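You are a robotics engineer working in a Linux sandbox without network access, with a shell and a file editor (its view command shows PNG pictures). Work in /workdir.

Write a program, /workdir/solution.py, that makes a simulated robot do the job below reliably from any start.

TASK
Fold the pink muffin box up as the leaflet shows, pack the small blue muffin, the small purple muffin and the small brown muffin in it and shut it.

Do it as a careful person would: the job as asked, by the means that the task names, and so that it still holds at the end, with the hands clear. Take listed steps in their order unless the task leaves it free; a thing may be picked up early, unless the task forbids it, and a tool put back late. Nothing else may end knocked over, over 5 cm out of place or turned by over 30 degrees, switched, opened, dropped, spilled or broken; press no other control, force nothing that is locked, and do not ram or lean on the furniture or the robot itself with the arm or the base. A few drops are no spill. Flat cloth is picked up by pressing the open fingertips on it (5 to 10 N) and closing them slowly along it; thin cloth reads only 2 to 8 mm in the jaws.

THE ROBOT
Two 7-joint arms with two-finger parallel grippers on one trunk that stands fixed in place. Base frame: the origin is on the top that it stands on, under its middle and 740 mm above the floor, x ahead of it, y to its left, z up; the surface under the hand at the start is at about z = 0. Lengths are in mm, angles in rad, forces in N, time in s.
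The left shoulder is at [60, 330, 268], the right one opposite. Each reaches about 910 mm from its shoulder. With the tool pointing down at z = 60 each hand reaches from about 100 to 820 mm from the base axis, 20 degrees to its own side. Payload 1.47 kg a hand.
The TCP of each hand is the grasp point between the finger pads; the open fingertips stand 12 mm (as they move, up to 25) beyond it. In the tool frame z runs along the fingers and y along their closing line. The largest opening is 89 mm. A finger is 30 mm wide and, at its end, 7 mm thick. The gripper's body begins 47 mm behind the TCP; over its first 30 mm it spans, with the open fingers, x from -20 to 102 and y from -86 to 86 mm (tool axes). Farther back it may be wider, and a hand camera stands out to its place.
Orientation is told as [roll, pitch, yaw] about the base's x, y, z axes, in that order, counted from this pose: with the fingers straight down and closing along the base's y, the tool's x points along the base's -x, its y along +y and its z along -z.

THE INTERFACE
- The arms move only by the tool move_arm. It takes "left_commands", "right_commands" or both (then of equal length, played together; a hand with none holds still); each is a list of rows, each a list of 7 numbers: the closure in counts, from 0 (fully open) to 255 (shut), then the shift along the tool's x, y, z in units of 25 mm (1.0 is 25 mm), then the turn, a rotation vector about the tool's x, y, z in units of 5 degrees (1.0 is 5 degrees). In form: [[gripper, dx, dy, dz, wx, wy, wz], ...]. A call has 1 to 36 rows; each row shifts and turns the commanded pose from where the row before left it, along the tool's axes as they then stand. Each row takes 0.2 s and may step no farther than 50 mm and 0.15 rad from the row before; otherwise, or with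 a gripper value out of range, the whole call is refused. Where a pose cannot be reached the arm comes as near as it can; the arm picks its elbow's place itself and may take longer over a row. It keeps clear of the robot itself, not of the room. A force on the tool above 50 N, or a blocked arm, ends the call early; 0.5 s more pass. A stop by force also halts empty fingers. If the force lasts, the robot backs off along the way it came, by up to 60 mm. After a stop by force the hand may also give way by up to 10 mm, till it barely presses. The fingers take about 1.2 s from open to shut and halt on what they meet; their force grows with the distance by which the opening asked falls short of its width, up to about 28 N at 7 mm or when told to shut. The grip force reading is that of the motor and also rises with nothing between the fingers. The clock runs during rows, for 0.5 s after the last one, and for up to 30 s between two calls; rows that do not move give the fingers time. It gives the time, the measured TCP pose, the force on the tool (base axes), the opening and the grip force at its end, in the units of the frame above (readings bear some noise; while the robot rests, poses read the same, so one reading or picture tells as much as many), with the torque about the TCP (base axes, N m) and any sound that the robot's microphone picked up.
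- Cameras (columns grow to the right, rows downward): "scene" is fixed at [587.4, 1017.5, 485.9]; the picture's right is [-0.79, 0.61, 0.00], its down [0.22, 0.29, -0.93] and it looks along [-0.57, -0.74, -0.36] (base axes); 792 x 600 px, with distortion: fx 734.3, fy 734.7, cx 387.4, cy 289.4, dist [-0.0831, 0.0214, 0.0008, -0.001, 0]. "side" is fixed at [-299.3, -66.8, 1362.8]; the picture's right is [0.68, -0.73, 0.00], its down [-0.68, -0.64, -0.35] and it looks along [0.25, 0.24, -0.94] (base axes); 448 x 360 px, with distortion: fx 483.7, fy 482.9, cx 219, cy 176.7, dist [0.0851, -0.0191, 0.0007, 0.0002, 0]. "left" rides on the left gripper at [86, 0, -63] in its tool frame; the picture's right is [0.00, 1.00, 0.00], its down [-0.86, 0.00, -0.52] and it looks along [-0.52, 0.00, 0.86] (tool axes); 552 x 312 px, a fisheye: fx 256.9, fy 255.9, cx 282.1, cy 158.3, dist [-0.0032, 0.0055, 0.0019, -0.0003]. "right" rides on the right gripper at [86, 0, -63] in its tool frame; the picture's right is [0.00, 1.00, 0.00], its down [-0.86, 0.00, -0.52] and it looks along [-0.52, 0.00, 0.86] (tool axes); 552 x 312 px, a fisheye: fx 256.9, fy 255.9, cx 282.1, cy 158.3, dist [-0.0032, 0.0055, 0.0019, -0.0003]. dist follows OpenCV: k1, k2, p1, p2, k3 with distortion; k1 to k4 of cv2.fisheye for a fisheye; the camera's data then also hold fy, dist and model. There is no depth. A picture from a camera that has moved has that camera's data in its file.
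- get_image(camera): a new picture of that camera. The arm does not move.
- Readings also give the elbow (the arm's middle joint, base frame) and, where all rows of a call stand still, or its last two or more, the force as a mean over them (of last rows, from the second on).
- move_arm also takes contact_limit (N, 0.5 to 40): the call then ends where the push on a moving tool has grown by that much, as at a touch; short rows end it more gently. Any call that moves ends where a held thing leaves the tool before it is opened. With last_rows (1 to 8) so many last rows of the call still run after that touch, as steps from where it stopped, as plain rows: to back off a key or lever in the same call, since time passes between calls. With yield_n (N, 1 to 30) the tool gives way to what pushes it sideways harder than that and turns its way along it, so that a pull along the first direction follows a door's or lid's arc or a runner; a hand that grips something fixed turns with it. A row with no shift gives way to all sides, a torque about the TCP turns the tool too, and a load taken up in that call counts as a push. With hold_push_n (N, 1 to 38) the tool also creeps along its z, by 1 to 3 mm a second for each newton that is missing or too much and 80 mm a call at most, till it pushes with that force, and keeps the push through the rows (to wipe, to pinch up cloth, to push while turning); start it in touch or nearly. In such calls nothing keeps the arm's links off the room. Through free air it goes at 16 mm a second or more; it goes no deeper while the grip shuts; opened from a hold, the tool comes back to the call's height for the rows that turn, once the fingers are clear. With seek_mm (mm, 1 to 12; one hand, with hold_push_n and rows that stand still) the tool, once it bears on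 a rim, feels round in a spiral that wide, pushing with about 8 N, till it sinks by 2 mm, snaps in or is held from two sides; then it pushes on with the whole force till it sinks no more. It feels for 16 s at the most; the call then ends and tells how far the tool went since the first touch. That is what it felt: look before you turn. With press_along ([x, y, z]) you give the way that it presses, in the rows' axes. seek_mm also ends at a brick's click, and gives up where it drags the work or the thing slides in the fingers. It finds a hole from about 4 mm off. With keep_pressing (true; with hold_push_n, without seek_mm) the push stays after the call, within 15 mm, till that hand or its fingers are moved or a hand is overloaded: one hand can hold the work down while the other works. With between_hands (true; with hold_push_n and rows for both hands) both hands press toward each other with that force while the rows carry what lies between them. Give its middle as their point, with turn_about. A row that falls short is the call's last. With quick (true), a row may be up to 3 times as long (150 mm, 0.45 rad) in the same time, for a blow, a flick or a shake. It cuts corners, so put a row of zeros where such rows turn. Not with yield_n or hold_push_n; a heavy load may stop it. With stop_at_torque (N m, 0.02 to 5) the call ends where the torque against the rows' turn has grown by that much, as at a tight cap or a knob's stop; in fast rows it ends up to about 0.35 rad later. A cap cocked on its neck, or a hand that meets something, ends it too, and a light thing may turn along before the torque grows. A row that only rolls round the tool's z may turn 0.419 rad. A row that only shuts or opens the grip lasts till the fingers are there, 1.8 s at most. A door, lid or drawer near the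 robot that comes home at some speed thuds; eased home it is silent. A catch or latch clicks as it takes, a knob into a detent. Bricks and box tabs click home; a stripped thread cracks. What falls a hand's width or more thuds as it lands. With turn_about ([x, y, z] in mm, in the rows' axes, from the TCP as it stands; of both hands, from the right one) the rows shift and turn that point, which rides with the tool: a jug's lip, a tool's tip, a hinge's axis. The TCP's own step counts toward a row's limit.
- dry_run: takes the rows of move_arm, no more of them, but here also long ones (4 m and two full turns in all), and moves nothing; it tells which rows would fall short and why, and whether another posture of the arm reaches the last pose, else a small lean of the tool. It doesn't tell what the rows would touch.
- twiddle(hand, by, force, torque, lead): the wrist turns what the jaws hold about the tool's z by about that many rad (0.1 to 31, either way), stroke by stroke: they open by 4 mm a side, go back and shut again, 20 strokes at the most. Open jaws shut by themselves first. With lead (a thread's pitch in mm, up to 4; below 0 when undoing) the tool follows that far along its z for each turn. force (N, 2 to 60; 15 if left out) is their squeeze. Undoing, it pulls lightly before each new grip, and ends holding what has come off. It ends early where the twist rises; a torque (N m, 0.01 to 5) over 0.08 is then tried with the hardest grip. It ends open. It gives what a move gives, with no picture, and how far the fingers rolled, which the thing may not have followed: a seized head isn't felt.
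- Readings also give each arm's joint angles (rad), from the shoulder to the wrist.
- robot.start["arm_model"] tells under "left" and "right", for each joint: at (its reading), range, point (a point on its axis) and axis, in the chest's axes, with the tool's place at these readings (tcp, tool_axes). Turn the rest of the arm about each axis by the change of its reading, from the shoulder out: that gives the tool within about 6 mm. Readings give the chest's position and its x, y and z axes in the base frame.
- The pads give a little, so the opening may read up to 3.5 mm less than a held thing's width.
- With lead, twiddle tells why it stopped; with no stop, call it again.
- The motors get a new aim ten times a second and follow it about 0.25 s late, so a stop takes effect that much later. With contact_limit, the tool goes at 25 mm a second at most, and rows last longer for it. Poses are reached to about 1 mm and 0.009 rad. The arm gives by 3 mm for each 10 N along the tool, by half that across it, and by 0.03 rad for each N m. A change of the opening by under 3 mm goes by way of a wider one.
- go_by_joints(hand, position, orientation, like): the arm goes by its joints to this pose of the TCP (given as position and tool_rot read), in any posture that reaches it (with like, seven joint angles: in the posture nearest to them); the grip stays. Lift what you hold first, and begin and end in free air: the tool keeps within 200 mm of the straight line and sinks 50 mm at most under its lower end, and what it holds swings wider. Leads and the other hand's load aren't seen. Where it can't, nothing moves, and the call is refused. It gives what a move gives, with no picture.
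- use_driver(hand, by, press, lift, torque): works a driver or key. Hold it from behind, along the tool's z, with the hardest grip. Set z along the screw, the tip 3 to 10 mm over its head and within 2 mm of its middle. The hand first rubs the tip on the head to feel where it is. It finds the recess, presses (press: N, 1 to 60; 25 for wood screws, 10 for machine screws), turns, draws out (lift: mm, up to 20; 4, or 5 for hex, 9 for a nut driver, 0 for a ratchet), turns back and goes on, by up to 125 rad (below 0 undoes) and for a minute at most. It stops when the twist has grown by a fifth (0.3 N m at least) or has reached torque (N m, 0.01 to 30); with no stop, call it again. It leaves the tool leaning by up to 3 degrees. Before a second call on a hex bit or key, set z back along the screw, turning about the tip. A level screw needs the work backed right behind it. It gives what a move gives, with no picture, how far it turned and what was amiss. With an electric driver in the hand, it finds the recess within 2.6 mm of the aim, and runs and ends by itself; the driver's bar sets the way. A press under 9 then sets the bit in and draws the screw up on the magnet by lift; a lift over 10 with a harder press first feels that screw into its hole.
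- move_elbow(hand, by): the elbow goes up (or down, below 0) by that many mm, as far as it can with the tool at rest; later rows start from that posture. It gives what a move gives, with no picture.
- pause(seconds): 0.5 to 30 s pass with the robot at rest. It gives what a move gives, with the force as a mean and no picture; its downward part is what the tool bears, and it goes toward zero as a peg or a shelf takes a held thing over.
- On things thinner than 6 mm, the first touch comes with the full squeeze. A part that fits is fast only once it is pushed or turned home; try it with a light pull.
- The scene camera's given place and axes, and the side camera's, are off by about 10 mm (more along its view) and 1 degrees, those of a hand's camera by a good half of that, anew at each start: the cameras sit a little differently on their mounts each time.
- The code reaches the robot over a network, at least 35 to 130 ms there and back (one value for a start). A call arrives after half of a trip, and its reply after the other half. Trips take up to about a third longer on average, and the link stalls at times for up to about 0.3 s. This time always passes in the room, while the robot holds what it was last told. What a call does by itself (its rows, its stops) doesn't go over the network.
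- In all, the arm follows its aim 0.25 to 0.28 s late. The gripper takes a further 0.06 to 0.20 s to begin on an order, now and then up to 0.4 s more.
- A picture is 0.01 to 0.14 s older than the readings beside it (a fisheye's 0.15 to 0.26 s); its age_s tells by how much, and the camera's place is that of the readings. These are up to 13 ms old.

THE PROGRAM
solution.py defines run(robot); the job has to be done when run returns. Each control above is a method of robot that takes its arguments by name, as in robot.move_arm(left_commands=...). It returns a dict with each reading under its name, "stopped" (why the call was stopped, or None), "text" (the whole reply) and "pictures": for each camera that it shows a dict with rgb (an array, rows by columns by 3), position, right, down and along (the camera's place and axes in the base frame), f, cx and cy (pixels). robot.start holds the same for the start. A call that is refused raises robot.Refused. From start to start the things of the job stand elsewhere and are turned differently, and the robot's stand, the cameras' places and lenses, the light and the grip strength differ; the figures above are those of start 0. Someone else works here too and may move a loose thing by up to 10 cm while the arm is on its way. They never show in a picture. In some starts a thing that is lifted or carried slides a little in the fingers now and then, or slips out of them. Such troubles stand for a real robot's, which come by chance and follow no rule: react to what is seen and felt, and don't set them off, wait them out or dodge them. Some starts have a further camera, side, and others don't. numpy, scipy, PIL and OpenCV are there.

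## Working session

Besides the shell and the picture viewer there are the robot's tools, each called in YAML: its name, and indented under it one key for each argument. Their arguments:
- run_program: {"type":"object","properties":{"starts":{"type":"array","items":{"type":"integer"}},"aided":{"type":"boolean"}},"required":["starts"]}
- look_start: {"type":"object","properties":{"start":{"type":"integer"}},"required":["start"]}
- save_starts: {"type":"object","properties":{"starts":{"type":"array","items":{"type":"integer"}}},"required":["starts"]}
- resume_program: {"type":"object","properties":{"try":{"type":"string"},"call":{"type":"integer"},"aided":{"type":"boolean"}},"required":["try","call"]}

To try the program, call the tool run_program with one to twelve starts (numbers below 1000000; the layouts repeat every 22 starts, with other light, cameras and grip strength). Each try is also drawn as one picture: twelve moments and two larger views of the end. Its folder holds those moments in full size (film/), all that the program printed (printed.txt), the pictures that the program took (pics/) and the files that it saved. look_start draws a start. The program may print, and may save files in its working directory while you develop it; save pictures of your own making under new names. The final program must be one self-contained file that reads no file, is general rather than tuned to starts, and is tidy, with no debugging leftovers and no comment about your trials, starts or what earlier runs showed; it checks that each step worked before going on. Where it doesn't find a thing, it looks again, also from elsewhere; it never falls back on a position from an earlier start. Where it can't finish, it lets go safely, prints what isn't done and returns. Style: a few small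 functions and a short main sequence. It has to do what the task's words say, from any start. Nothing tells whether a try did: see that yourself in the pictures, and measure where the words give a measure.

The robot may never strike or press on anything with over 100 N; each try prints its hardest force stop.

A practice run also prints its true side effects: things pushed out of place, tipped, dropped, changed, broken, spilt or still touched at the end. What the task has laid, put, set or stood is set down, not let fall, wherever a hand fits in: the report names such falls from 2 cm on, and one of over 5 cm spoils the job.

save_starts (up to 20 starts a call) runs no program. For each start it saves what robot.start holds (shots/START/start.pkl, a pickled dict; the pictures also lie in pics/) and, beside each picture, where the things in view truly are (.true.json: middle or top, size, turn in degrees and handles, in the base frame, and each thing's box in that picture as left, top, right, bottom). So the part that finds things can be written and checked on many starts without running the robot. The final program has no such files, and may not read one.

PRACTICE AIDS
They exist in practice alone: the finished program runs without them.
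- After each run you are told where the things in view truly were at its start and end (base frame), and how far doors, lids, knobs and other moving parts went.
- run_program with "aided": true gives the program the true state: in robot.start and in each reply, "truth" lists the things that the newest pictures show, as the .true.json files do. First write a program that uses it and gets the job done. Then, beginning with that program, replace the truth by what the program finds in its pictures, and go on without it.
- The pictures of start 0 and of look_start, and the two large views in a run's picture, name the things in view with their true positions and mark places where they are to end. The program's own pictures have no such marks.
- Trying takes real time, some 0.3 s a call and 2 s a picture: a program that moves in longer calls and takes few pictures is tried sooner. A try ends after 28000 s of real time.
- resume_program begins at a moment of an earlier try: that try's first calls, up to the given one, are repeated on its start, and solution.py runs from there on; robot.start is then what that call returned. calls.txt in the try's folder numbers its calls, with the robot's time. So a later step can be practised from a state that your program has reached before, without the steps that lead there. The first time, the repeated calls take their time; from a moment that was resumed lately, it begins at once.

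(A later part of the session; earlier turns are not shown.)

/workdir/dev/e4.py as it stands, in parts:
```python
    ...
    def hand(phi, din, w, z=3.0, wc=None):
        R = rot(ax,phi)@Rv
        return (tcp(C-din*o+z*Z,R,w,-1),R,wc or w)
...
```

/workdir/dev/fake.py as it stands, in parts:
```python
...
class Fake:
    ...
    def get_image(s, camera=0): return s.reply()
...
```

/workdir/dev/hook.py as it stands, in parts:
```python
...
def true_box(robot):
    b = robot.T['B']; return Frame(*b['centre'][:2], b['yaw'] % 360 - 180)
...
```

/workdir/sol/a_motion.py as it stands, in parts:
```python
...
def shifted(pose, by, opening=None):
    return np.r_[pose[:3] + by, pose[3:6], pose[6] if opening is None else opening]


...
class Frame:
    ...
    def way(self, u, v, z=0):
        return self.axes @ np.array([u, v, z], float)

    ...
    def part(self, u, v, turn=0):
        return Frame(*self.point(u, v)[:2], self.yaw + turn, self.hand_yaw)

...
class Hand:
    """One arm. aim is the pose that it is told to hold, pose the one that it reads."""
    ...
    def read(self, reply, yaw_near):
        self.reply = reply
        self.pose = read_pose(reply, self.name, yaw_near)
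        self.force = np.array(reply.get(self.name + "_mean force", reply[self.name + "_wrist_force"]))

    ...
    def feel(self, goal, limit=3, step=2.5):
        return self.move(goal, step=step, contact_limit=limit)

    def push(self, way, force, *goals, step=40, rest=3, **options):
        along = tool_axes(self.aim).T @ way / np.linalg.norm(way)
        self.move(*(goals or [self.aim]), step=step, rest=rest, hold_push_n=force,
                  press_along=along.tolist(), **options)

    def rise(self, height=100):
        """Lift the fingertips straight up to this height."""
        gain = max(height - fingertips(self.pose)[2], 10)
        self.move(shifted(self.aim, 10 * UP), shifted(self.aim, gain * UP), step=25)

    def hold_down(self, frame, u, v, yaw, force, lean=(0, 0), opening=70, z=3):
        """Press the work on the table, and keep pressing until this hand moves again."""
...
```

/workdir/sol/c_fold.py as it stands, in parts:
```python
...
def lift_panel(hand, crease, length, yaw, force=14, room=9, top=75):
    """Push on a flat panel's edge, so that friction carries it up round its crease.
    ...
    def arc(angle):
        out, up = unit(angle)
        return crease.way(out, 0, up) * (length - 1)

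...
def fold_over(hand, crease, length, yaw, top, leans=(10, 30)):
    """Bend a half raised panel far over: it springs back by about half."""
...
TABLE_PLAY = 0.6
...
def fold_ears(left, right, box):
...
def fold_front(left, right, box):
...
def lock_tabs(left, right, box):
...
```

```bash
cd /workdir; cat sol/c_fold.py; cat dev/hook.py; cat dev/f1.py; cat dev/mk; cat dev/lg
```

```text
# ----------------------------------------------------------------- folding
# A crease is a Frame on the fold line whose u points out along the flat panel.

def lift_panel(hand, crease, length, yaw, force=14, room=9, top=75):
    """Push on a flat panel's edge, so that friction carries it up round its crease.

    Returns the crease where the edge was felt.
    """
    def at(u, z):
        return crease.pose(u, 0, z, yaw, edge=-6)

    def arc(angle):
        out, up = unit(angle)
        return crease.way(out, 0, up) * (length - 1)

    hand.move(at(length + room, 95), at(length + room, 10), at(length + 9, 7))
    if not hand.feel(at(length + 9, -6), step=2) or fingertips(hand.pose)[2] > 2.4 + TABLE_PLAY:
        raise Trouble("the fingertips did not reach the table beside a panel")
    hand.push(-arc(0), force, shifted(hand.aim, crease.way(-6, 0, -1.2)), step=3, rest=4)
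    error = crease.local(fingertips(hand.pose))[0] - 6 - length
    if abs(error) > 9:
        raise Trouble("a panel's edge was not felt where it was seen")
    for first, last, middle in ((3, 20, 3), (20, 45, 32), (45, top, (45 + top) / 2)):
        angles = np.linspace(first, last, int((last - first) / 3) + 1)[1:]
        hand.push(-arc(middle), force, *[shifted(hand.aim, arc(a) - arc(first)) for a in angles], rest=1)
        if np.linalg.norm(hand.force) < 0.25 * force:
            raise Trouble("a panel slipped off the finger")
    free = shifted(hand.aim, arc(top) * 9 / length)
    hand.move(free, shifted(free, crease.way(length + 10 - length * unit(top)[0], 0)), step=7, rest=1)
    return crease.part(error, 0)


def fold_over(hand, crease, length, yaw, top, leans=(10, 30)):
    """Bend a half raised panel far over: it springs back by about half."""
    def at(angle):
        out, up = unit(angle)
        lean = np.interp(angle, (45, 130), leans)
        radius = length - 13
        return crease.pose(radius * out + 1.5 * up, 0, 1.5 + radius * up - 1.5 * out, yaw, (lean, 0), edge=-6)

    hand.move(crease.pose(length + 6, 0, 0.35 * length, yaw, (leans[0], 0), edge=-6), step=15)
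    hand.move(*[at(a) for a in np.linspace(45, top, 16)], step=6, rest=3)
    away = shifted(at(70), crease.way(25, 0))
    hand.move(*[at(a) for a in np.arange(top - 10, 69, -10)], away, step=9)
    hand.move(crease.pose(length - 5, 0, 110, yaw))


def fold_ear(hand, box, side, end, yaw, lean=0):
    """Sweep an ear round with one finger, then pinch it against its side wall."""
    def at(angle, room=0):
        along, across = unit(angle)
        offset = 1.5 + room + 6.5 * abs(along) + 15 * abs(across)
        pad = 83 - 35 * across + offset * along
        opening = max(np.interp(angle, (20, 70, 100, 170), (70, 100, 100, 78)) - pad, 0)
        tilt = np.interp(angle, (-40, 70), (lean, 0))
        v = 78 + 35 * along + offset * across
        return box.pose(side * (pad + opening / 2), end * v, 12, yaw, (tilt, 0), opening)

    hand.move(shifted(at(-40, 6), 85 * UP), at(-40, 6))
    hand.move(*[at(a) for a in np.linspace(-40, 170, 22)], step=10, rest=4)
    free = box.pose(side * 50, end * 42, 12, yaw, opening=76)
    hand.move(free, step=2.5, rest=2)
    hand.move(shifted(free, 85 * UP))


def roll_inner_wall(hand, crease, yaw):
    """Stand the front wall up with one finger and curl the inner wall over the ears with the other."""
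    def jaw(u, z, opening, lean):
        return crease.pose(u, 0, z, yaw, (lean, 0), opening, edge=opening / 2)

    def curl(angle, lean):
        inward, down = unit(angle)
        opening = (1.5 + 35 * inward + 1.5 * down) / unit(lean)[0]
        return jaw(1.5, 59.5 - 35 * down + 1.5 * inward - opening * unit(lean)[1], opening, lean)

    hand.move(jaw(64, 100, 70, 30), jaw(64, 22, 70, 30))
    hand.move(*[jaw(1.5 + 44 * unit(a)[0], 44 * unit(a)[1] - 1, 70, np.interp(a, (35, 90), (30, 45)))
                for a in range(35, 91, 5)], rest=2)
    hand.move(curl(-25, 45), step=4, rest=3)
    hand.move(curl(0, 33), curl(20, 22), curl(40, 10), step=4, turn=3, rest=2)
    hand.move(curl(55, 3), curl(70, 0), curl(82, 0), step=2, turn=3, rest=2)
    hand.move(shifted(jaw(1.5, 20, 9, 0), 0, opening=0), rest=4)
    if hand.pose[6] > 14:
        raise Trouble("the inner wall did not go down")


TABLE_PLAY = 0.6


def fold_sides(left, right, box):
    right.hold_down(box, -58, 0, 0, 30, opening=80)
    left.move(box.pose(130, 120, 140, 90))
    crease = lift_panel(left, box.part(76.5, 0), 51, 90)
    fold_over(left, crease, 51, 90, 172)
    right.rise()
    right.move(box.pose(-135, 20, 105, -90))
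    left.hold_down(box, 50, 20, 180, 30, lean=(8, 0), opening=80)
    crease = lift_panel(right, box.part(-76.5, 20, 180), 51, -90)
    fold_over(right, crease, 51, -90, 172)
    left.rise()


def fold_ears(left, right, box):
    left.hold_down(box, 0, 160, 90, 15)
    fold_ear(right, box, -1, -1, -90, lean=12)
    fold_ear(right, box, 1, -1, -90)
    left.rise()
    right.move(box.pose(20, -150, 100, -180, opening=70))
    right.hold_down(box, 20, -150, -270, 15)
    fold_ear(left, box, 1, 1, 90)
    fold_ear(left, box, -1, 1, 90)
    left.move(box.pose(0, 200, 110, 180))
    right.rise()


def fold_front(left, right, box):
    right.hold_down(box, 0, -40, -270, 35, lean=(0, -14))
    crease = lift_panel(left, box.part(0, 136, 90), 51, 180, force=16)
    fold_over(left, crease, 51, 180, 160)
    crease = lift_panel(left, box.part(0, 81.5, 90), 60, 180, room=32)
    roll_inner_wall(left, crease.part(0, -42), 180)
    right.rise(120)
    return crease.part(-81.5, 0, -90)


def lock_tabs(left, right, box):
    left.move(shifted(left.aim, 0, opening=8), rest=3)
    right.move(box.pose(0, -100, 125, -225), box.pose(-20, -110, 125, -160), box.pose(-50, -110, 125, -90),
               box.pose(-65, 20, 110, -90, (-28, 0)), box.pose(-55, 78, 85, -90, (-28, 0)),
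               box.pose(-55, 78, 66, -90, (-28, 0)))
    for force in (15, 25, 37):
        right.push(-UP, force, rest=5, keep_pressing=True)
    left.move(shifted(left.aim, 0, opening=0), rest=4)
    left.move(shifted(left.aim, 0, opening=30), rest=4)
    right.rise()
    right.move(box.pose(-65, 20, 110, -90, (-28, 0)), box.pose(0, -100, 130, -90))
    left.rise()



# ================= dev instrumentation =================
import pickle, sys, os
np.set_printoptions(precision=1, suppress=True, linewidth=200)
Rot = Rotation; tipz = tip_reach; HANDS = ('left', 'right')
LOG = open('log.txt', 'w'); REC = open('rec.pkl', 'wb')
def log(*a): print(*a, file=LOG, flush=True)
SHORT = {'back wall':'BW','front wall':'FW','inner wall':'IW','wall top':'WT','left back ear':'LBE','left front ear':'LFE','left side':'LS','right back ear':'RBE','right front ear':'RFE','right side':'RS','lid':'LID','lid flap':'FL','left lid wing':'LW','right lid wing':'RW'}
def truth(r): return {t['name'].replace('pink muffin box', 'B').strip(): t for t in r.get('truth', [])}
def rpy2R(r): return Rot.from_euler('xyz', r).as_matrix() @ TOOL_DOWN
def R2rpy(R): return Rot.from_matrix(R @ TOOL_DOWN).as_euler('xyz')
class Spy:
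    Refused = None
    def __init__(s, robot):
        s.r = robot; s.start = s.last = robot.start; s.n = 0; s.Refused = robot.Refused; s.seen = {}; s.T = truth(s.last); s.check = True
        m = robot.start.get('arm_model') or pickle.load(open('/workdir/shots/0/start.pkl', 'rb'))['arm_model']
        s.arms = {h: Arm(h, m[h]) for h in HANDS}
    def state(s, r):
        T = truth(r); s.T.update(T); b = T.get('B'); S = {}
        if b: S['B'] = '(%.0f,%.0f y%.1f%s)' % (*b['centre'][:2], b['yaw'] % 360 - 180, ' t%.0f' % b['tilt'] if b['tilt'] > 1 else '')
        for n, t in sorted(T.items()):
            if 'now' in t: S[SHORT.get(n[2:], n)] = '%.0f' % (t['now'] if abs(t['now']) > 1.5 else 0); s.seen.setdefault(SHORT.get(n[2:], n), '0')
            elif 'small' in n: S[n.split()[1][:2]] = '(%.0f,%.0f,%.0f%s)' % (*t['centre'], ' t%.0f' % t['tilt'] if t['tilt'] > 4 else '')
            elif 'leaflet' in n: S['leaf'] = '(%.0f,%.0f y%.0f%s)' % (*t['centre'][:2], t['yaw'], ' t%.0f' % t['tilt'] if t['tilt'] > 1 else '')
        out = ' '.join(k + v for k, v in S.items() if s.seen.get(k) != v); s.seen.update(S); return out
    def tag(s):
        f = sys._getframe(2)
        while f and (f.f_code.co_name in ('play', 'move', 'feel', 'push', 'move_arm', 'get_image', 'done', 'move_both', 'picture')): f = f.f_back
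        return f.f_code.co_name
    def done(s, r, what):
        s.n += 1; s.last = r if 'left_position' in r else s.last
        pickle.dump((s.n, {k: v for k, v in r.items() if k != 'pictures'}), REC); REC.flush()
        st = (r.get('stopped') or '').replace('the force on the tool changed by as much as was asked', 'TOUCH').replace('stopped in ', '').split('; the comm')[0].replace(' (right hand)', '').replace(' (left hand)', '').replace('the held thing left the tool', 'LEFT')
        extra = ' '.join(l for l in r.get('text', '').split('\n') if 'sound' in l or 'short by' in l or 'hear' in l or 'leant' in l or 'click' in l or 'thud' in l)
        log(' '.join(('#%d %s %s %s | %s %s' % (s.n, s.tag(), what, st, s.state(r), extra)).split()))
        return r
    def move_arm(s, **kw):
        P = {}
        for h in HANDS:
            if kw.get(h + '_commands'):
                p, R = np.array(s.last[h + '_position']), rpy2R(s.last[h + '_tool_rot']); P[h] = []
                for r in kw[h + '_commands']:
                    p = p + R @ (np.array(r[1:4]) * 25); R = R @ Rot.from_rotvec(np.radians(r[4:]) * 5).as_matrix(); P[h].append((p, R, WIDEST * (1 - r[0] / 255)))
        if s.check:
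            g = path_gap(s, P)
            if g[0] < 20: log('  GAP %.0f' % g[0], g[1], g[2], 'row', g[3])
        r = s.r.move_arm(**kw); what = ''
        for h in P:
            q = read_pose(r, h, 0); F = np.array(r.get(h + '_mean force', r[h + '_wrist_force']))
            what += '%s%s w%.0f%s ' % (h[0].upper(), fingertips(q).round(1), q[6], ' F%s' % F.round().astype(int) if np.linalg.norm(F) > 1.7 else '')
        return s.done(r, what)
    def get_image(s, camera): return s.done(s.r.get_image(camera=camera), 'pic ' + camera)
    def pause(s, seconds): return s.done(s.r.pause(seconds=seconds), 'pause')
def true_box(robot):
    b = robot.T['B']; return Frame(*b['centre'][:2], b['yaw'] % 360 - 180)
def run(robot):
    spy = Spy(robot)
    try: main(spy)
    except Trouble as e:
        log('TROUBLE', e); spy.get_image('scene')
def rodr(a, t):
    K = np.array([[0, -a[2], a[1]], [a[2], 0, -a[0]], [-a[1], a[0], 0]]); return np.eye(3) + np.sin(t) * K + (1 - np.cos(t)) * K @ K
class Arm:
    def __init__(s, h, m):
        CH = np.array([0, 0, 267.8]); s.h = h
        s.at = np.array(m['at']); s.rng = np.array(m['range']); s.pt = np.array(m['point']) + CH
        s.ax = np.array(m['axis']); s.ax /= np.linalg.norm(s.ax, axis=1)[:, None]
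        s.tcp = np.array(m['tcp']) + CH; s.R = Rot.from_matrix(np.array(m['tool_axes']).T).as_matrix()
    def fk(s, q):
        R = np.eye(3); t = np.zeros(3); P = []; A = []
        for i in range(7):
            P.append(R @ s.pt[i] + t); A.append(R @ s.ax[i])
            Q = rodr(s.ax[i], q[i] - s.at[i]); t = R @ (s.pt[i] - Q @ s.pt[i]) + t; R = R @ Q
        return R @ s.tcp + t, R @ s.R, np.array(P), np.array(A)
    def ik(s, q, p, R, it=60, q0=None, k=0.0):
        q = np.array(q, float)
        for _ in range(it):
            pp, RR, P, A = s.fk(q)
            e = np.r_[(p - pp) / 300, Rot.from_matrix(R @ RR.T).as_rotvec()]
            J = np.vstack([np.cross(A, pp - P).T / 300, A.T])
            Ji = J.T @ np.linalg.inv(J @ J.T + 1e-5 * np.eye(6))
            d = Ji @ e
            if q0 is not None: d = d + k * (np.eye(7) - Ji @ J) @ (q0 - q)
            n = np.abs(d).max(); q += d * min(1, 0.15 / max(n, 1e-9))
            if n < 1e-4: break
        return q
    def posture(s, p, R):
        d = p - 150 * R[:, 2] - s.pt[0]; az = np.arctan2(d[1], d[0]); yaw = np.arctan2(-R[1, 0], -R[0, 0])
        sg = s.ax[0][2] > 0
        q7 = (np.pi + (az - yaw) * (1 if sg else -1) + np.pi) % (2 * np.pi) - np.pi
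        q0 = np.array([az if sg else -az, 0, 0, 2.3, 0, 0.8, q7])
        return s.ik(q0, p, R, q0=q0, k=0.3)
from scipy.spatial.distance import cdist
def _box(x0,x1,y0,y1,z0,z1,s=16):
    g=[np.linspace(a,b,max(2,int(np.ceil((b-a)/s))+1)) for a,b in ((x0,x1),(y0,y1),(z0,z1))]
    P=np.stack(np.meshgrid(*g,indexing='ij'),-1); m=np.zeros(P.shape[:3],bool)
    m[[0,-1]]=True; m[:,[0,-1]]=True; m[:,:,[0,-1]]=True
    return P[m]
_FIX=np.vstack([_box(-26,26,-51,51,-95,-47),_box(-35,35,-46,46,-150,-95),_box(-50,-30,-18,18,-115,-70),_box(73,110,-14,14,-104,-67),_box(35,75,-5,5,-125,-100),_box(-10,10,38,52,-175,-157)])
def cloud(p,R,w,P=None):
    "spheres (x,y,z,r) of a hand and, with the joints' points P, of its arm"
    F=[]; w=max(w,0)
    for s in (1,-1):
        F+=[_box(-15,15,w/2,w/2+7,tipz(w)-12,tipz(w))*[1,s,1],_box(-15,15,w/2,w/2+15,tipz(w)-50,tipz(w)-12)*[1,s,1],_box(-10,10,40,52+34*(w/89)**0.6,-95,-55)*[1,s,1]]
    H=np.vstack([_FIX]+F); S=[np.c_[H@R.T+p,np.zeros(len(H))]]
    S.append(np.array([[*(p+R[:,2]*z),40] for z in (-165,-190,-215,-245)]))
    if P is not None:
        for a,c,r in ((P[5],p-R[:,2]*247,50),(P[3],P[5],58),(P[1],P[2],62),(P[1]*[1,1,0],P[1],55)):
            S.append(np.array([[*(a+(c-a)*t),r] for t in np.linspace(0,1,8)]))
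    return np.vstack(S)
def gap(A,B):
    D=cdist(A[:,:3],B[:,:3])-A[:,3:]-B[:,3]
    i,j=np.unravel_index(D.argmin(),D.shape); return D[i,j],A[i],B[j]
def path_gap(b,poses):
    q={h:np.array(b.last[h+'_joint angles']) for h in HANDS}; best=(1e9,); n=max(map(len,poses.values())); C={}
    for i in sorted({*range(0,n,2),n-1}):
        for h in HANDS:
            if h in poses:
                p,R,w=poses[h][i]; q[h]=b.arms[h].ik(q[h],p,R,it=12)
            elif h in C: continue
            else: p,R,w=np.array(b.last[h+'_position']),rpy2R(b.last[h+'_tool_rot']),b.last[h+'_grip_width']
            C[h]=cloud(p,R,w,b.arms[h].fk(q[h])[2])
        g=gap(C['left'],C['right'])
        if g[0]<best[0]: best=(*g,i)
    return best
def slide_blank(right, robot, goal):
    for k in range(5):
        robot.get_image('side'); box = true_box(robot)
        d = goal.origin - box.origin
        if np.linalg.norm(d) < 4 and abs(box.yaw) < 2: break
        v = np.clip(-box.origin[1], -70, 50)
        u = np.clip(190 - box.origin[0], 0, 100)
        right.hold_down(box, u, v, -90, 10, opening=88)
        for j in range(3):
            box = true_box(robot); tip = box.local(fingertips(right.pose))
            d = goal.point(*tip) - box.point(*tip)
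            g = shifted(right.aim, d * 1.25); g[3] += np.clip(-box.yaw * 1.5, -25, 25)
            right.push(-UP, 10, g, step=10, rest=1)
        right.rise()
def main(robot):
    left, right = Hand(robot, 'left'), Hand(robot, 'right')
    left.move(shifted(left.aim, (345 - left.aim[2]) * UP), BASE.pose(330, 330, 320, 180))
    right.move(shifted(right.aim, (345 - right.aim[2]) * UP))
    robot.get_image('side'); t = robot.T['box leaflet']
    leaf = Frame(*t['centre'][:2], t['yaw'] + 90)
    y = leaf.origin[1]
    right.move(BASE.pose(leaf.origin[0] - 135, y, 320, -180 if y < 0 else 0, opening=80))
    right.move(BASE.pose(leaf.origin[0] - 135, y, 25, -180 if y < 0 else 0, opening=80))
    right.move(BASE.pose(490, y, 25, -180 if y < 0 else 0, opening=80), step=15)
    right.move(BASE.pose(400, y, 110, -180 if y < 0 else 0, opening=80))
    slide_blank(right, robot, Frame(335, -135))
    fold_sides(left, right, true_box(robot))
    robot.get_image('side')
    fold_ears(left, right, true_box(robot))
    robot.get_image('side')
    box = fold_front(left, right, true_box(robot))
    lock_tabs(left, right, box)
    robot.get_image('scene')
#!/bin/bash
cd /workdir; cat sol/*.py dev/hook.py dev/$1.py > solution.py; python3 -m py_compile solution.py
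#!/bin/bash
cd /workdir; d=$(ls -d runs/* | tail -1); echo $d; tail -n ${1:-200} $d/log.txt
```

run_program:
  starts: [0,3]
  aided: true

```text
start 0: the program ran to its end; ended at 106 s after 49 calls; force stops 1, the hardest at 50 N; side effects: muffin box is still touched; picture: runs/033_start0/film.png
truly, at the start (base frame, mm): pink muffin box middle [194.0, 155.0, 2.0], turned 176.0 degrees; small blue muffin middle [206.0, 473.0, 21.0], turned -111.0 degrees; pink muffin box inside top [194.0, 153.0, 3.0], turned 176.0 degrees; small purple muffin middle [121.0, 497.0, 21.0], turned -41.0 degrees; small brown muffin middle [42.0, 537.0, 21.0], turned 29.0 degrees; box leaflet middle [417.0, 121.0, 133.0], turned -92.0 degrees; pink muffin box left back ear middle [289.0, 41.0, 2.0], turned to 0.0 degrees (shut 90.0, open 0.0); pink muffin box left side middle [296.0, 148.0, 2.0], turned to -0.0 degrees (shut 90.0, open 0.0); pink muffin box left lid wing middle [271.0, -64.0, 2.0], turned to 0.0 degrees (shut 90.0, open 0.0); pink muffin box back wall middle [187.0, 48.0, 2.0], turned to -0.0 degrees (shut 90.0, open 0.0); pink muffin box left front ear middle [303.0, 255.0, 2.0], turned to -0.0 degrees (shut 90.0, open 0.0); pink muffin box lid middle [180.0, -54.0, 2.0], turned to 0.0 degrees (shut 90.0, open 0.0); folded blue t-shirt middle [292.0, 871.0, 31.0], turned -89.0 degrees; long platter middle [123.0, 501.0, 6.0], turned 69.0 degrees; folded navy t-shirt middle [295.0, 875.0, 10.0], turned -91.0 degrees; pink muffin box front wall middle [202.0, 262.0, 2.0], turned to -0.0 degrees (shut 90.0, open 0.0)
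truly, at the end (base frame, mm): pink muffin box middle [339.0, -135.0, 2.0], turned -180.0 degrees; small blue muffin middle [206.0, 473.0, 21.0], turned -111.0 degrees; pink muffin box inside top [339.0, -137.0, 3.0], turned -180.0 degrees; small purple muffin middle [121.0, 497.0, 21.0], turned -41.0 degrees; small brown muffin middle [42.0, 537.0, 21.0], turned 29.0 degrees; pink muffin box left side middle [421.0, -135.0, 27.0], turned to 77.7 degrees (shut 90.0, open 0.0); pink muffin box right side middle [237.0, -135.0, 2.0], turned to 0.1 degrees (shut 90.0, open 0.0); pink muffin box right front ear middle [237.0, -28.0, 2.0], turned to 0.0 degrees (shut 90.0, open 0.0); pink muffin box left front ear middle [429.0, -29.0, 25.0], turned to -14.9 degrees (shut 90.0, open 0.0); pink muffin box front wall middle [339.0, -28.0, 2.0], turned to 0.0 degrees (shut 90.0, open 0.0); pink muffin box left back ear middle [429.0, -241.0, 25.0], turned to -14.9 degrees (shut 90.0, open 0.0); pink muffin box back wall middle [340.0, -243.0, 2.0], turned to 0.0 degrees (shut 90.0, open 0.0); pink muffin box right back ear middle [238.0, -242.0, 2.0], turned to 0.5 degrees (shut 90.0, open 0.0); pink muffin box wall top middle [339.0, 1.0, 2.0], turned to 0.0 degrees (shut 90.0, open 0.0); pink muffin box inner wall middle [339.0, 29.0, 2.0], turned to 0.0 degrees (shut 90.0, open 0.0); pink muffin box lid middle [340.0, -345.0, 2.0], turned to -0.0 degrees (shut 90.0, open 0.0)
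truly, parts that move: pink muffin box left back ear turns from 90 (shut) to 0 (open) degrees: 0 at the start, -30.8 to 0.1 on the way, -14.9 at the end; pink muffin box left side turns from 90 (shut) to 0 (open) degrees: -0 at the start, -0 to 148.2 on the way, 77.7 at the end; pink muffin box left lid wing turns from 90 (shut) to 0 (open) degrees: 0 at the start, 0 to 0.1 on the way, 0.1 at the end; pink muffin box back wall turns from 90 (shut) to 0 (open) degrees: -0 at the start, -0 to 0.2 on the way, 0 at the end; pink muffin box left front ear turns from 90 (shut) to 0 (open) degrees: -0 at the start, -30.9 to -0 on the way, -14.9 at the end; pink muffin box lid turns from 90 (shut) to 0 (open) degrees: 0 at the start, -0.1 to 0 on the way, -0 at the end; pink muffin box front wall turns from 90 (shut) to 0 (open) degrees: -0 at the start, -0 to -0 on the way, 0 at the end; pink muffin box inner wall turns from 90 (shut) to 0 (open) degrees: 0 at the start, 0 to 0 on the way, 0 at the end

start 3: the program ran to its end; ended at 35 s after 12 calls; force stops 1, the hardest at 64 N; side effects: muffin box leaflet is still touched; picture: runs/033_start3/film.png
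truly, at the start (base frame, mm): pink muffin box middle [74.0, -149.0, 2.0], turned 174.0 degrees; small blue muffin middle [98.0, 196.0, 21.0], turned 83.0 degrees; pink muffin box inside top [74.0, -151.0, 3.0], turned 174.0 degrees; small purple muffin middle [187.0, 193.0, 21.0], turned 153.0 degrees; small brown muffin middle [273.0, 174.0, 21.0], turned -137.0 degrees; box leaflet middle [336.0, -176.0, 133.0], turned -89.0 degrees; pink muffin box left front ear middle [187.0, -53.0, 2.0], turned to -0.0 degrees (shut 90.0, open 0.0); pink muffin box left side middle [176.0, -160.0, 2.0], turned to -0.0 degrees (shut 90.0, open 0.0); pink muffin box left back ear middle [165.0, -266.0, 2.0], turned to 0.0 degrees (shut 90.0, open 0.0); long platter middle [186.0, 189.0, 6.0], turned -97.0 degrees; pink muffin box front wall middle [85.0, -42.0, 2.0], turned to -0.0 degrees (shut 90.0, open 0.0); pink muffin box wall top middle [88.0, -14.0, 2.0], turned to -0.0 degrees (shut 90.0, open 0.0); pink muffin box inner wall middle [91.0, 15.0, 2.0], turned to 0.0 degrees (shut 90.0, open 0.0); pink muffin box back wall middle [63.0, -256.0, 2.0], turned to -0.0 degrees (shut 90.0, open 0.0); pink muffin box left lid wing middle [144.0, -370.0, 2.0], turned to 0.0 degrees (shut 90.0, open 0.0)
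truly, at the end (base frame, mm): pink muffin box middle [279.0, -109.0, 2.0], turned 159.0 degrees; small blue muffin middle [98.0, 196.0, 21.0], turned 83.0 degrees; pink muffin box inside top [279.0, -110.0, 3.0], turned 159.0 degrees; small purple muffin middle [187.0, 193.0, 21.0], turned 153.0 degrees; small brown muffin middle [273.0, 174.0, 21.0], turned -137.0 degrees; pink muffin box left front ear middle [413.0, -44.0, 2.0], turned to 0.1 degrees (shut 90.0, open 0.0); pink muffin box left side middle [375.0, -145.0, 2.0], turned to -0.0 degrees (shut 90.0, open 0.0); pink muffin box front wall middle [317.0, -8.0, 2.0], turned to 0.1 degrees (shut 90.0, open 0.0); pink muffin box wall top middle [327.0, 19.0, 2.0], turned to -0.0 degrees (shut 90.0, open 0.0); box leaflet middle [604.0, -176.0, 133.0], turned -90.0 degrees; pink muffin box inner wall middle [337.0, 45.0, 2.0], turned to -0.0 degrees (shut 90.0, open 0.0); pink muffin box left back ear middle [337.0, -244.0, 2.0], turned to 0.1 degrees (shut 90.0, open 0.0); pink muffin box back wall middle [242.0, -209.0, 2.0], turned to -0.0 degrees (shut 90.0, open 0.0); pink muffin box right front ear middle [221.0, 28.0, 2.0], turned to 0.0 degrees (shut 90.0, open 0.0); pink muffin box right side middle [184.0, -73.0, 2.0], turned to 0.0 degrees (shut 90.0, open 0.0); pink muffin box left lid wing middle [291.0, -340.0, 2.0], turned to 0.1 degrees (shut 90.0, open 0.0)
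truly, parts that move: pink muffin box left front ear turns from 90 (shut) to 0 (open) degrees: -0 at the start, -0 to 0.1 on the way, 0.1 at the end; pink muffin box left side turns from 90 (shut) to 0 (open) degrees: -0 at the start, -0 to -0 on the way, -0 at the end; pink muffin box left back ear turns from 90 (shut) to 0 (open) degrees: 0 at the start, 0 to 0.1 on the way, 0.1 at the end; pink muffin box front wall turns from 90 (shut) to 0 (open) degrees: -0 at the start, -0 to 0.1 on the way, 0.1 at the end; pink muffin box wall top turns from 90 (shut) to 0 (open) degrees: -0 at the start, -0 to -0 on the way, -0 at the end; pink muffin box inner wall turns from 90 (shut) to 0 (open) degrees: 0 at the start, 0 to 0 on the way, -0 at the end; pink muffin box back wall turns from 90 (shut) to 0 (open) degrees: -0 at the start, -0 to -0 on the way, -0 at the end; pink muffin box left lid wing turns from 90 (shut) to 0 (open) degrees: 0 at the start, 0 to 0.1 on the way, 0.1 at the end
```

```bash
cd /workdir; ls -la --time-style=full-iso runs/033_start0 runs/033_start3; cat runs/033_start0/log.txt; cat runs/033_start3/log.txt
```

```text
runs/033_start0:
total 1408
drwxr-xr-x  4 agent agent    4096 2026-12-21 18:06:04.427658253 +0000 .
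drwxr-xr-x 35 agent agent    4096 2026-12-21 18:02:16.311650391 +0000 ..
-rw-r--r--  1 agent agent     928 1970-01-01 00:00:00.000000000 +0000 calls.txt
drwxr-xr-x  2 agent agent    4096 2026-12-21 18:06:04.359658250 +0000 film
-rw-r--r--  1 agent agent 1160161 1970-01-01 00:00:00.000000000 +0000 film.png
-rw-r--r--  1 agent agent    2896 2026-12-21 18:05:31.643657123 +0000 log.txt
drwxr-xr-x  2 agent agent    4096 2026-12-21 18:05:31.577780425 +0000 pics
-rw-r--r--  1 agent agent       0 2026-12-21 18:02:17.672338271 +0000 printed.txt
-rw-r--r--  1 agent agent  226279 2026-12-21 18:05:31.643657123 +0000 rec.pkl
-rw-r--r--  1 agent agent   23162 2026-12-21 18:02:16.324197009 +0000 solution.py

runs/033_start3:
total 1064
drwxr-xr-x  4 agent agent   4096 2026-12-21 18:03:37.551653191 +0000 .
drwxr-xr-x 35 agent agent   4096 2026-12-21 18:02:16.311650391 +0000 ..
-rw-r--r--  1 agent agent    219 1970-01-01 00:00:00.000000000 +0000 calls.txt
drwxr-xr-x  2 agent agent   4096 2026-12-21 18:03:37.531653190 +0000 film
-rw-r--r--  1 agent agent 991062 1970-01-01 00:00:00.000000000 +0000 film.png
-rw-r--r--  1 agent agent    883 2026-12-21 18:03:15.003652414 +0000 log.txt
drwxr-xr-x  2 agent agent   4096 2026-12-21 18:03:14.931652411 +0000 pics
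-rw-r--r--  1 agent agent      0 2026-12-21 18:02:16.986041636 +0000 printed.txt
-rw-r--r--  1 agent agent  48443 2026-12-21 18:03:15.003652414 +0000 rec.pkl
-rw-r--r--  1 agent agent  23162 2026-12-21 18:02:15.621068153 +0000 solution.py
#1 main L[331.7 329.5 321.4] w0 | B(194,155 y-4.0) leaf(417,121 y-92) bl(206,473,21) br(42,537,21) pu(121,497,21)
#2 main R[388.4 51.1 332.8] w89 |
#3 main pic side |
#4 main R[281.7 125.5 319.3] w80 |
#5 main R[282.6 120.7 25.5] w80 |
#6 main R[489.1 119.8 25.2] w80 F[-2 -1 1] | leaf(589,124 y-90)
#7 main R[398.6 119.5 110.2] w80 |
#8 slide_blank pic side |
#9 hold_down R[187.5 86.8 6.5] w86 |
#10 hold_down R[187.7 87.4 2.8] w88 F[ 0 -3 8] | B(195,155 y-4.0)
#11 slide_blank R[ 347.2 -232. -13.7] w89 F[0 1 6] | B(297,-83 y-3.0)
#12 slide_blank R[ 368.9 -275.4 -8.3] w89 F[1 2 6] | B(311,-107 y-4.0)
#13 slide_blank R[ 412.7 -305.3 -10.3] w89 F[1 2 4] row 7: LEFT | B(334,-131 y-3.0)
#14 slide_blank R[ 412.9 -305.4 -10. ] w89 F[-1 0 5] | B(333,-131 y-3.0)
#15 slide_blank R[ 426. -304.5 -10.5] w89 F[-3 0 8] | B(339,-134 y0.0)
#16 rise R[ 427.1 -303.4 97.5] w89 | B(339,-135 y0.0)
#17 slide_blank pic side |
#18 hold_down R[336.6 -84.3 8.5] w89 |
#19 hold_down R[337.9 -84. 2.5] w88 F[-2 -2 9] | B(339,-134 y0.0)
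#20 slide_blank R[335.8 -83.7 5.1] w88 row 2: LEFT | B(338,-135 y0.0)
#21 slide_blank R[334.5 -83.9 2. ] w89 F[-1 -2 14] |
#22 slide_blank R[332.1 -83.6 2. ] w89 F[ 2 -1 9] | B(337,-135 y0.0)
#23 slide_blank R[330. -82.8 3. ] w84 F[ 0 -4 20] | B(336,-135 y0.0)
#24 rise R[328.7 -83.2 5.5] w89 row 2: LEFT |
#25 rise R[331.4 -83.7 95.8] w89 |
#26 slide_blank pic side |
#27 hold_down R[ 274.2 -133.2 8.3] w80 |
#28 hold_down R[ 274.6 -132. 1.6] w84 F[-8 -2 22] |
#29 fold_sides L[465.4 -15.4 142.5] w0 | B(337,-135 y0.0)
#30 lift_panel L[ 480.2 -134.2 6.5] w0 | B(337,-134 y0.0)
#31 lift_panel L[ 479.5 -135.1 -0.2] w0 row 6: TOUCH |
#32 lift_panel L[ 469.3 -134.5 2.4] w0 F[14 -3 0] | LS3
#33 lift_panel L[ 466.3 -133.8 16.7] w0 F[14 -3 0] | LS20
#34 lift_panel L[ 452.9 -133.9 36.5] w0 F[12 2 6] | LS47
#35 lift_panel L[ 425.2 -133.9 50. ] w0 F[ 6 5 12] | LS83
#36 lift_panel L[ 468. -134.8 50.2] w0 | LS40
#37 fold_over L[ 475.1 -134.6 16.5] w0 |
#38 fold_over L[ 387.2 -137.4 19.1] w0 F[ 6 7 23] | LBE-30 LFE-30 LS148
#39 fold_over L[ 456.2 -136. 34.5] w0 | LBE-15 LFE-15 LS78
#40 fold_over L[ 458.3 -135.8 109.7] w0 | B(337,-133 y0.0)
#41 rise R[ 276.5 -131.2 3.2] w78 F[0 0 3] row 2: LEFT | B(337,-134 y0.0)
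#42 rise R[ 274.4 -131.8 90.2] w80 | B(337,-133 y0.0)
#43 fold_sides R[ 201.4 -115.2 106.3] w0 |
#44 hold_down L[ 385.9 -116.6 10.1] w80 |
#45 hold_down L[ 386.9 -119.5 3.8] w84 F[-5 5 19] | B(338,-135 y0.0)
#46 lift_panel R[ 193.1 -115.7 7.6] w0 | B(339,-135 y0.0)
#47 lift_panel R[ 194.3 -113.9 -0.2] w0 row 7: TOUCH |
#48 lift_panel R[ 205.6 -114.4 -0.2] w0 row 4: the force on the tool passed its limit at 50 N (the readings are from after the stop) |
TROUBLE the right hand was stopped in row 4 (right hand): the force on the tool passed its limit at 50 N (the readings are from after the stop); the commanded pose is now the measured one
#49 run pic scene |
#1 main L[330.7 330.1 320.1] w0 | B(74,-149 y-6.0) leaf(336,-176 y-89) bl(98,196,21) br(273,174,21) pu(187,193,21)
#2 main R[ 372.5 -118.8 333.2] w89 |
#3 main pic side |
#4 main R[ 201.4 -177.8 318.8] w80 |
#5 main R[ 200.8 -176.6 25. ] w80 F[-1 2 1] |
#6 main R[ 489.1 -175.8 30.1] w80 F[-14 -3 12] | leaf(620,-176 y-90 t7)
#7 main R[ 398. -176.2 108.8] w80 | leaf(603,-176 y-90)
#8 slide_blank pic side |
#9 hold_down R[ 177.4 -110.8 8. ] w88 |
#10 hold_down R[ 176.8 -110.4 1. ] w89 F[-2 -1 6] |
#11 slide_blank R[457.9 -84.4 3.4] w89 row 32: the force on the tool passed its limit at 64 N (the readings are from after the stop) | B(279,-109 y-21.0) leaf(604,-176 y-90)
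TROUBLE the right hand was stopped in row 32 (right hand): the force on the tool passed its limit at 64 N (the readings are from after the stop); the commanded pose is now the measured one
#12 run pic scene |
```

View /workdir/runs/033_start0/film.png

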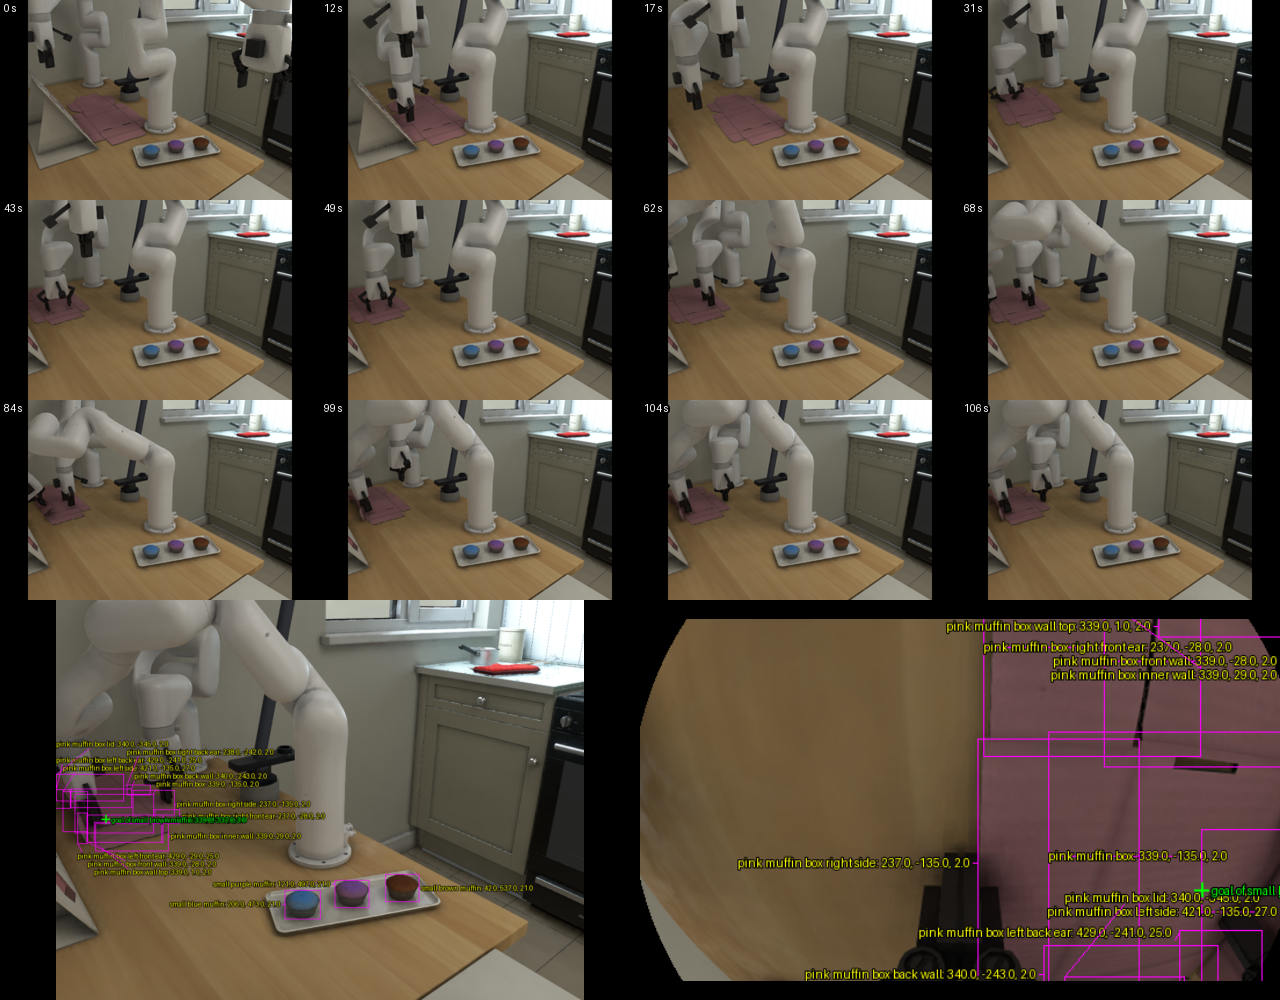

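View /workdir/runs/033_start3/film.png

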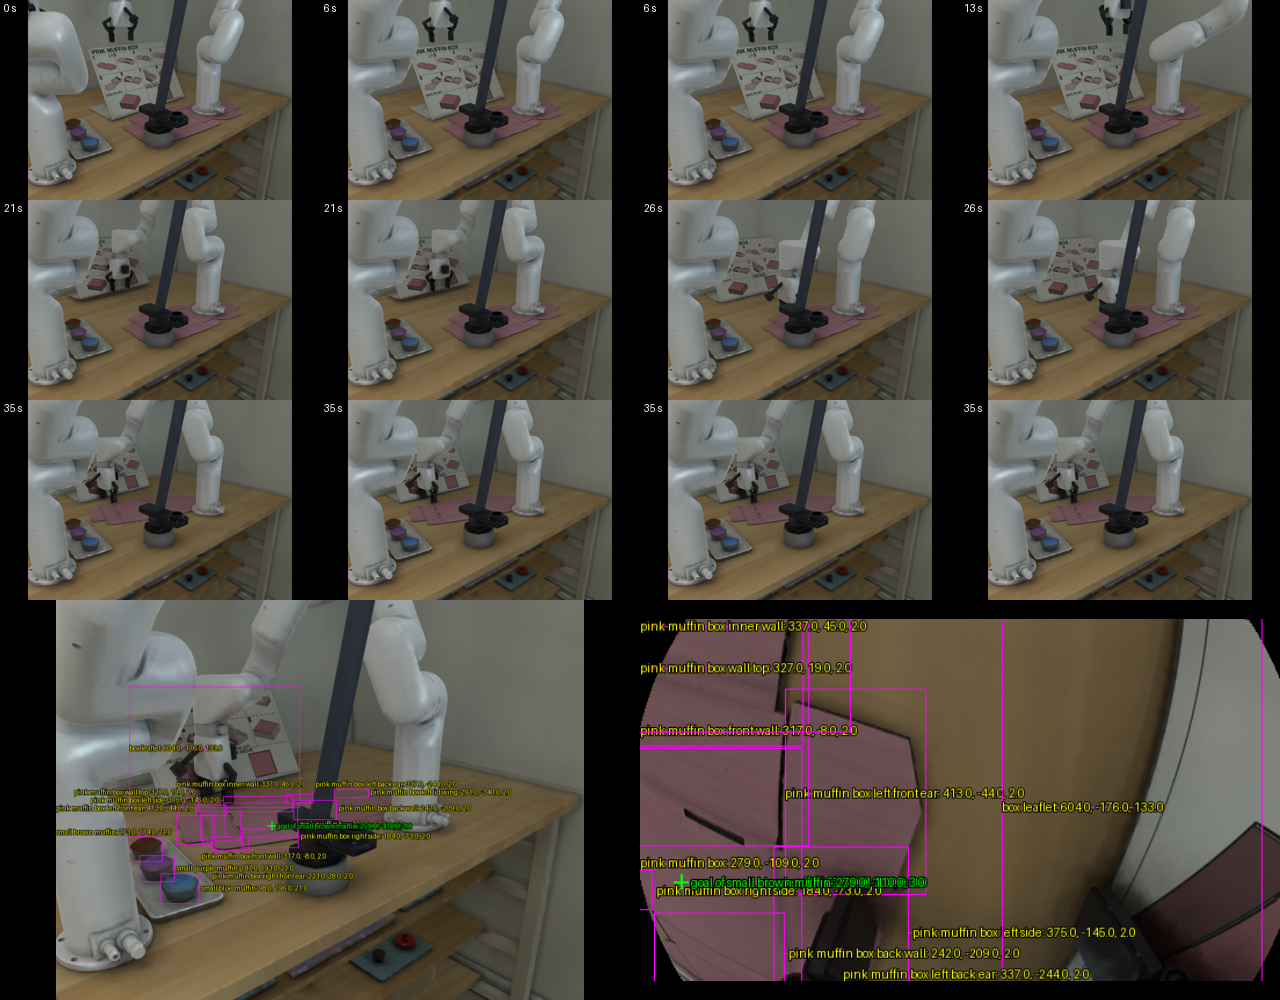

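```bash
cd /workdir; python3 - <<'E'
import re
p='sol/c_fold.py'; s=open(p).read()
s=s.replace("""    hand.push(-arc(0), force, shifted(hand.aim, crease.way(-6, 0, -1.2)), step=3, rest=4)
    error""","""    hand.feel(shifted(hand.aim, crease.way(-16, 0, -0.6)), limit=7, step=1.5)
    hand.push(-arc(0), force, rest=4)
    error""")
s=s.replace("> 2.4 + TABLE_PLAY","> 3").replace("TABLE_PLAY = 0.6\n\n\n","")
open(p,'w').write(s)
E
cat > dev/f2.py <<'E'
def main(robot):
    left, right = Hand(robot, 'left'), Hand(robot, 'right')
    robot.get_image('side'); box = true_box(robot)
    left.hold_down(box, 50, 20, 180, 30, lean=(8, 0), opening=80)
    crease = lift_panel(right, box.part(-76.5, 20, 180), 51, -90)
    fold_over(right, crease, 51, -90, 172)
    left.rise()
    robot.get_image('side')
    fold_ears(left, right, true_box(robot))
    robot.get_image('side')
    box = fold_front(left, right, true_box(robot))
    lock_tabs(left, right, box)
    robot.get_image('scene')
E
dev/mk f2
```

```text
(no output)
```

resume_program:
  try: "033_start0"
  call: 43
  aided: true

```text
start 0: the program ran to its end; ended at 83 s after 3 calls; force stops 1, the hardest at 68 N; side effects: none; picture: runs/034_start0/film.png
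truly, at the start (base frame, mm): pink muffin box middle [194.0, 155.0, 2.0], turned 176.0 degrees; small blue muffin middle [206.0, 473.0, 21.0], turned -111.0 degrees; pink muffin box inside top [194.0, 153.0, 3.0], turned 176.0 degrees; small purple muffin middle [121.0, 497.0, 21.0], turned -41.0 degrees; small brown muffin middle [42.0, 537.0, 21.0], turned 29.0 degrees; box leaflet middle [417.0, 121.0, 133.0], turned -92.0 degrees; pink muffin box left back ear middle [289.0, 41.0, 2.0], turned to 0.0 degrees (shut 90.0, open 0.0); pink muffin box left side middle [296.0, 148.0, 2.0], turned to -0.0 degrees (shut 90.0, open 0.0); pink muffin box left lid wing middle [271.0, -64.0, 2.0], turned to 0.0 degrees (shut 90.0, open 0.0); pink muffin box back wall middle [187.0, 48.0, 2.0], turned to -0.0 degrees (shut 90.0, open 0.0); pink muffin box left front ear middle [303.0, 255.0, 2.0], turned to -0.0 degrees (shut 90.0, open 0.0); pink muffin box lid middle [180.0, -54.0, 2.0], turned to 0.0 degrees (shut 90.0, open 0.0); folded blue t-shirt middle [292.0, 871.0, 31.0], turned -89.0 degrees; long platter middle [123.0, 501.0, 6.0], turned 69.0 degrees; folded navy t-shirt middle [295.0, 875.0, 10.0], turned -91.0 degrees; pink muffin box front wall middle [202.0, 262.0, 2.0], turned to -0.0 degrees (shut 90.0, open 0.0)
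truly, at the end (base frame, mm): pink muffin box middle [205.0, 115.0, 2.0], turned -179.0 degrees; small blue muffin middle [206.0, 473.0, 21.0], turned -111.0 degrees; pink muffin box inside top [205.0, 113.0, 3.0], turned -179.0 degrees; small purple muffin middle [121.0, 497.0, 21.0], turned -41.0 degrees; small brown muffin middle [42.0, 537.0, 21.0], turned 29.0 degrees; pink muffin box left lid wing middle [299.0, -96.0, 2.0], turned to 0.0 degrees (shut 90.0, open 0.0); pink muffin box front wall middle [204.0, 222.0, 2.0], turned to 0.0 degrees (shut 90.0, open 0.0); pink muffin box wall top middle [203.0, 251.0, 2.0], turned to 0.3 degrees (shut 90.0, open 0.0); pink muffin box inner wall middle [203.0, 280.0, 2.0], turned to 0.0 degrees (shut 90.0, open 0.0); pink muffin box right front ear middle [102.0, 222.0, 2.0], turned to 0.0 degrees (shut 90.0, open 0.0); pink muffin box lid middle [207.0, -94.0, 2.0], turned to 0.0 degrees (shut 90.0, open 0.0); pink muffin box left back ear middle [308.0, 10.0, 2.0], turned to 0.0 degrees (shut 90.0, open 0.0); pink muffin box lid flap middle [208.0, -191.0, 2.0], turned to 0.3 degrees (shut 90.0, open 0.0); pink muffin box left front ear middle [306.0, 224.0, 2.0], turned to 0.0 degrees (shut 90.0, open 0.0); pink muffin box right side middle [103.0, 114.0, 2.0], turned to 0.2 degrees (shut 90.0, open 0.0); pink muffin box left side middle [307.0, 116.0, 2.0], turned to 0.2 degrees (shut 90.0, open 0.0)
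truly, parts that move: pink muffin box left back ear turns from 90 (shut) to 0 (open) degrees: 0 at the start, 0 to 0.2 on the way, 0 at the end; pink muffin box left side turns from 90 (shut) to 0 (open) degrees: -0 at the start, -0 to 0.3 on the way, 0.2 at the end; pink muffin box left lid wing turns from 90 (shut) to 0 (open) degrees: 0 at the start, -0.1 to 0.3 on the way, 0 at the end; pink muffin box back wall turns from 90 (shut) to 0 (open) degrees: -0 at the start, -0 to -0 on the way, -0 at the end; pink muffin box left front ear turns from 90 (shut) to 0 (open) degrees: -0 at the start, -0 to -0 on the way, 0 at the end; pink muffin box lid turns from 90 (shut) to 0 (open) degrees: 0 at the start, -0.1 to 0.1 on the way, 0 at the end; pink muffin box front wall turns from 90 (shut) to 0 (open) degrees: -0 at the start, -0 to -0 on the way, 0 at the end; pink muffin box inner wall turns from 90 (shut) to 0 (open) degrees: 0 at the start, 0 to 0 on the way, 0 at the end
```

```bash
cd /workdir; dev/lg
```

```text
runs/034_start0
#1 main pic side | B(205,115 y1.0) bl(206,473,21) br(42,537,21) pu(121,497,21)
  GAP -86 [161.  217.2 402.3  58. ] [178.  202.6 400.5  50. ] row 14
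#2 hold_down L[ 348.2 -134.1 92.2] w6 | left hand out of reach, approached as far as the arm can: row 1 (row 1: the arm would meet the other arm; short by 18.0 mm and 0.105 rad)
TROUBLE the left hand cannot reach its place
#3 run pic scene |
```

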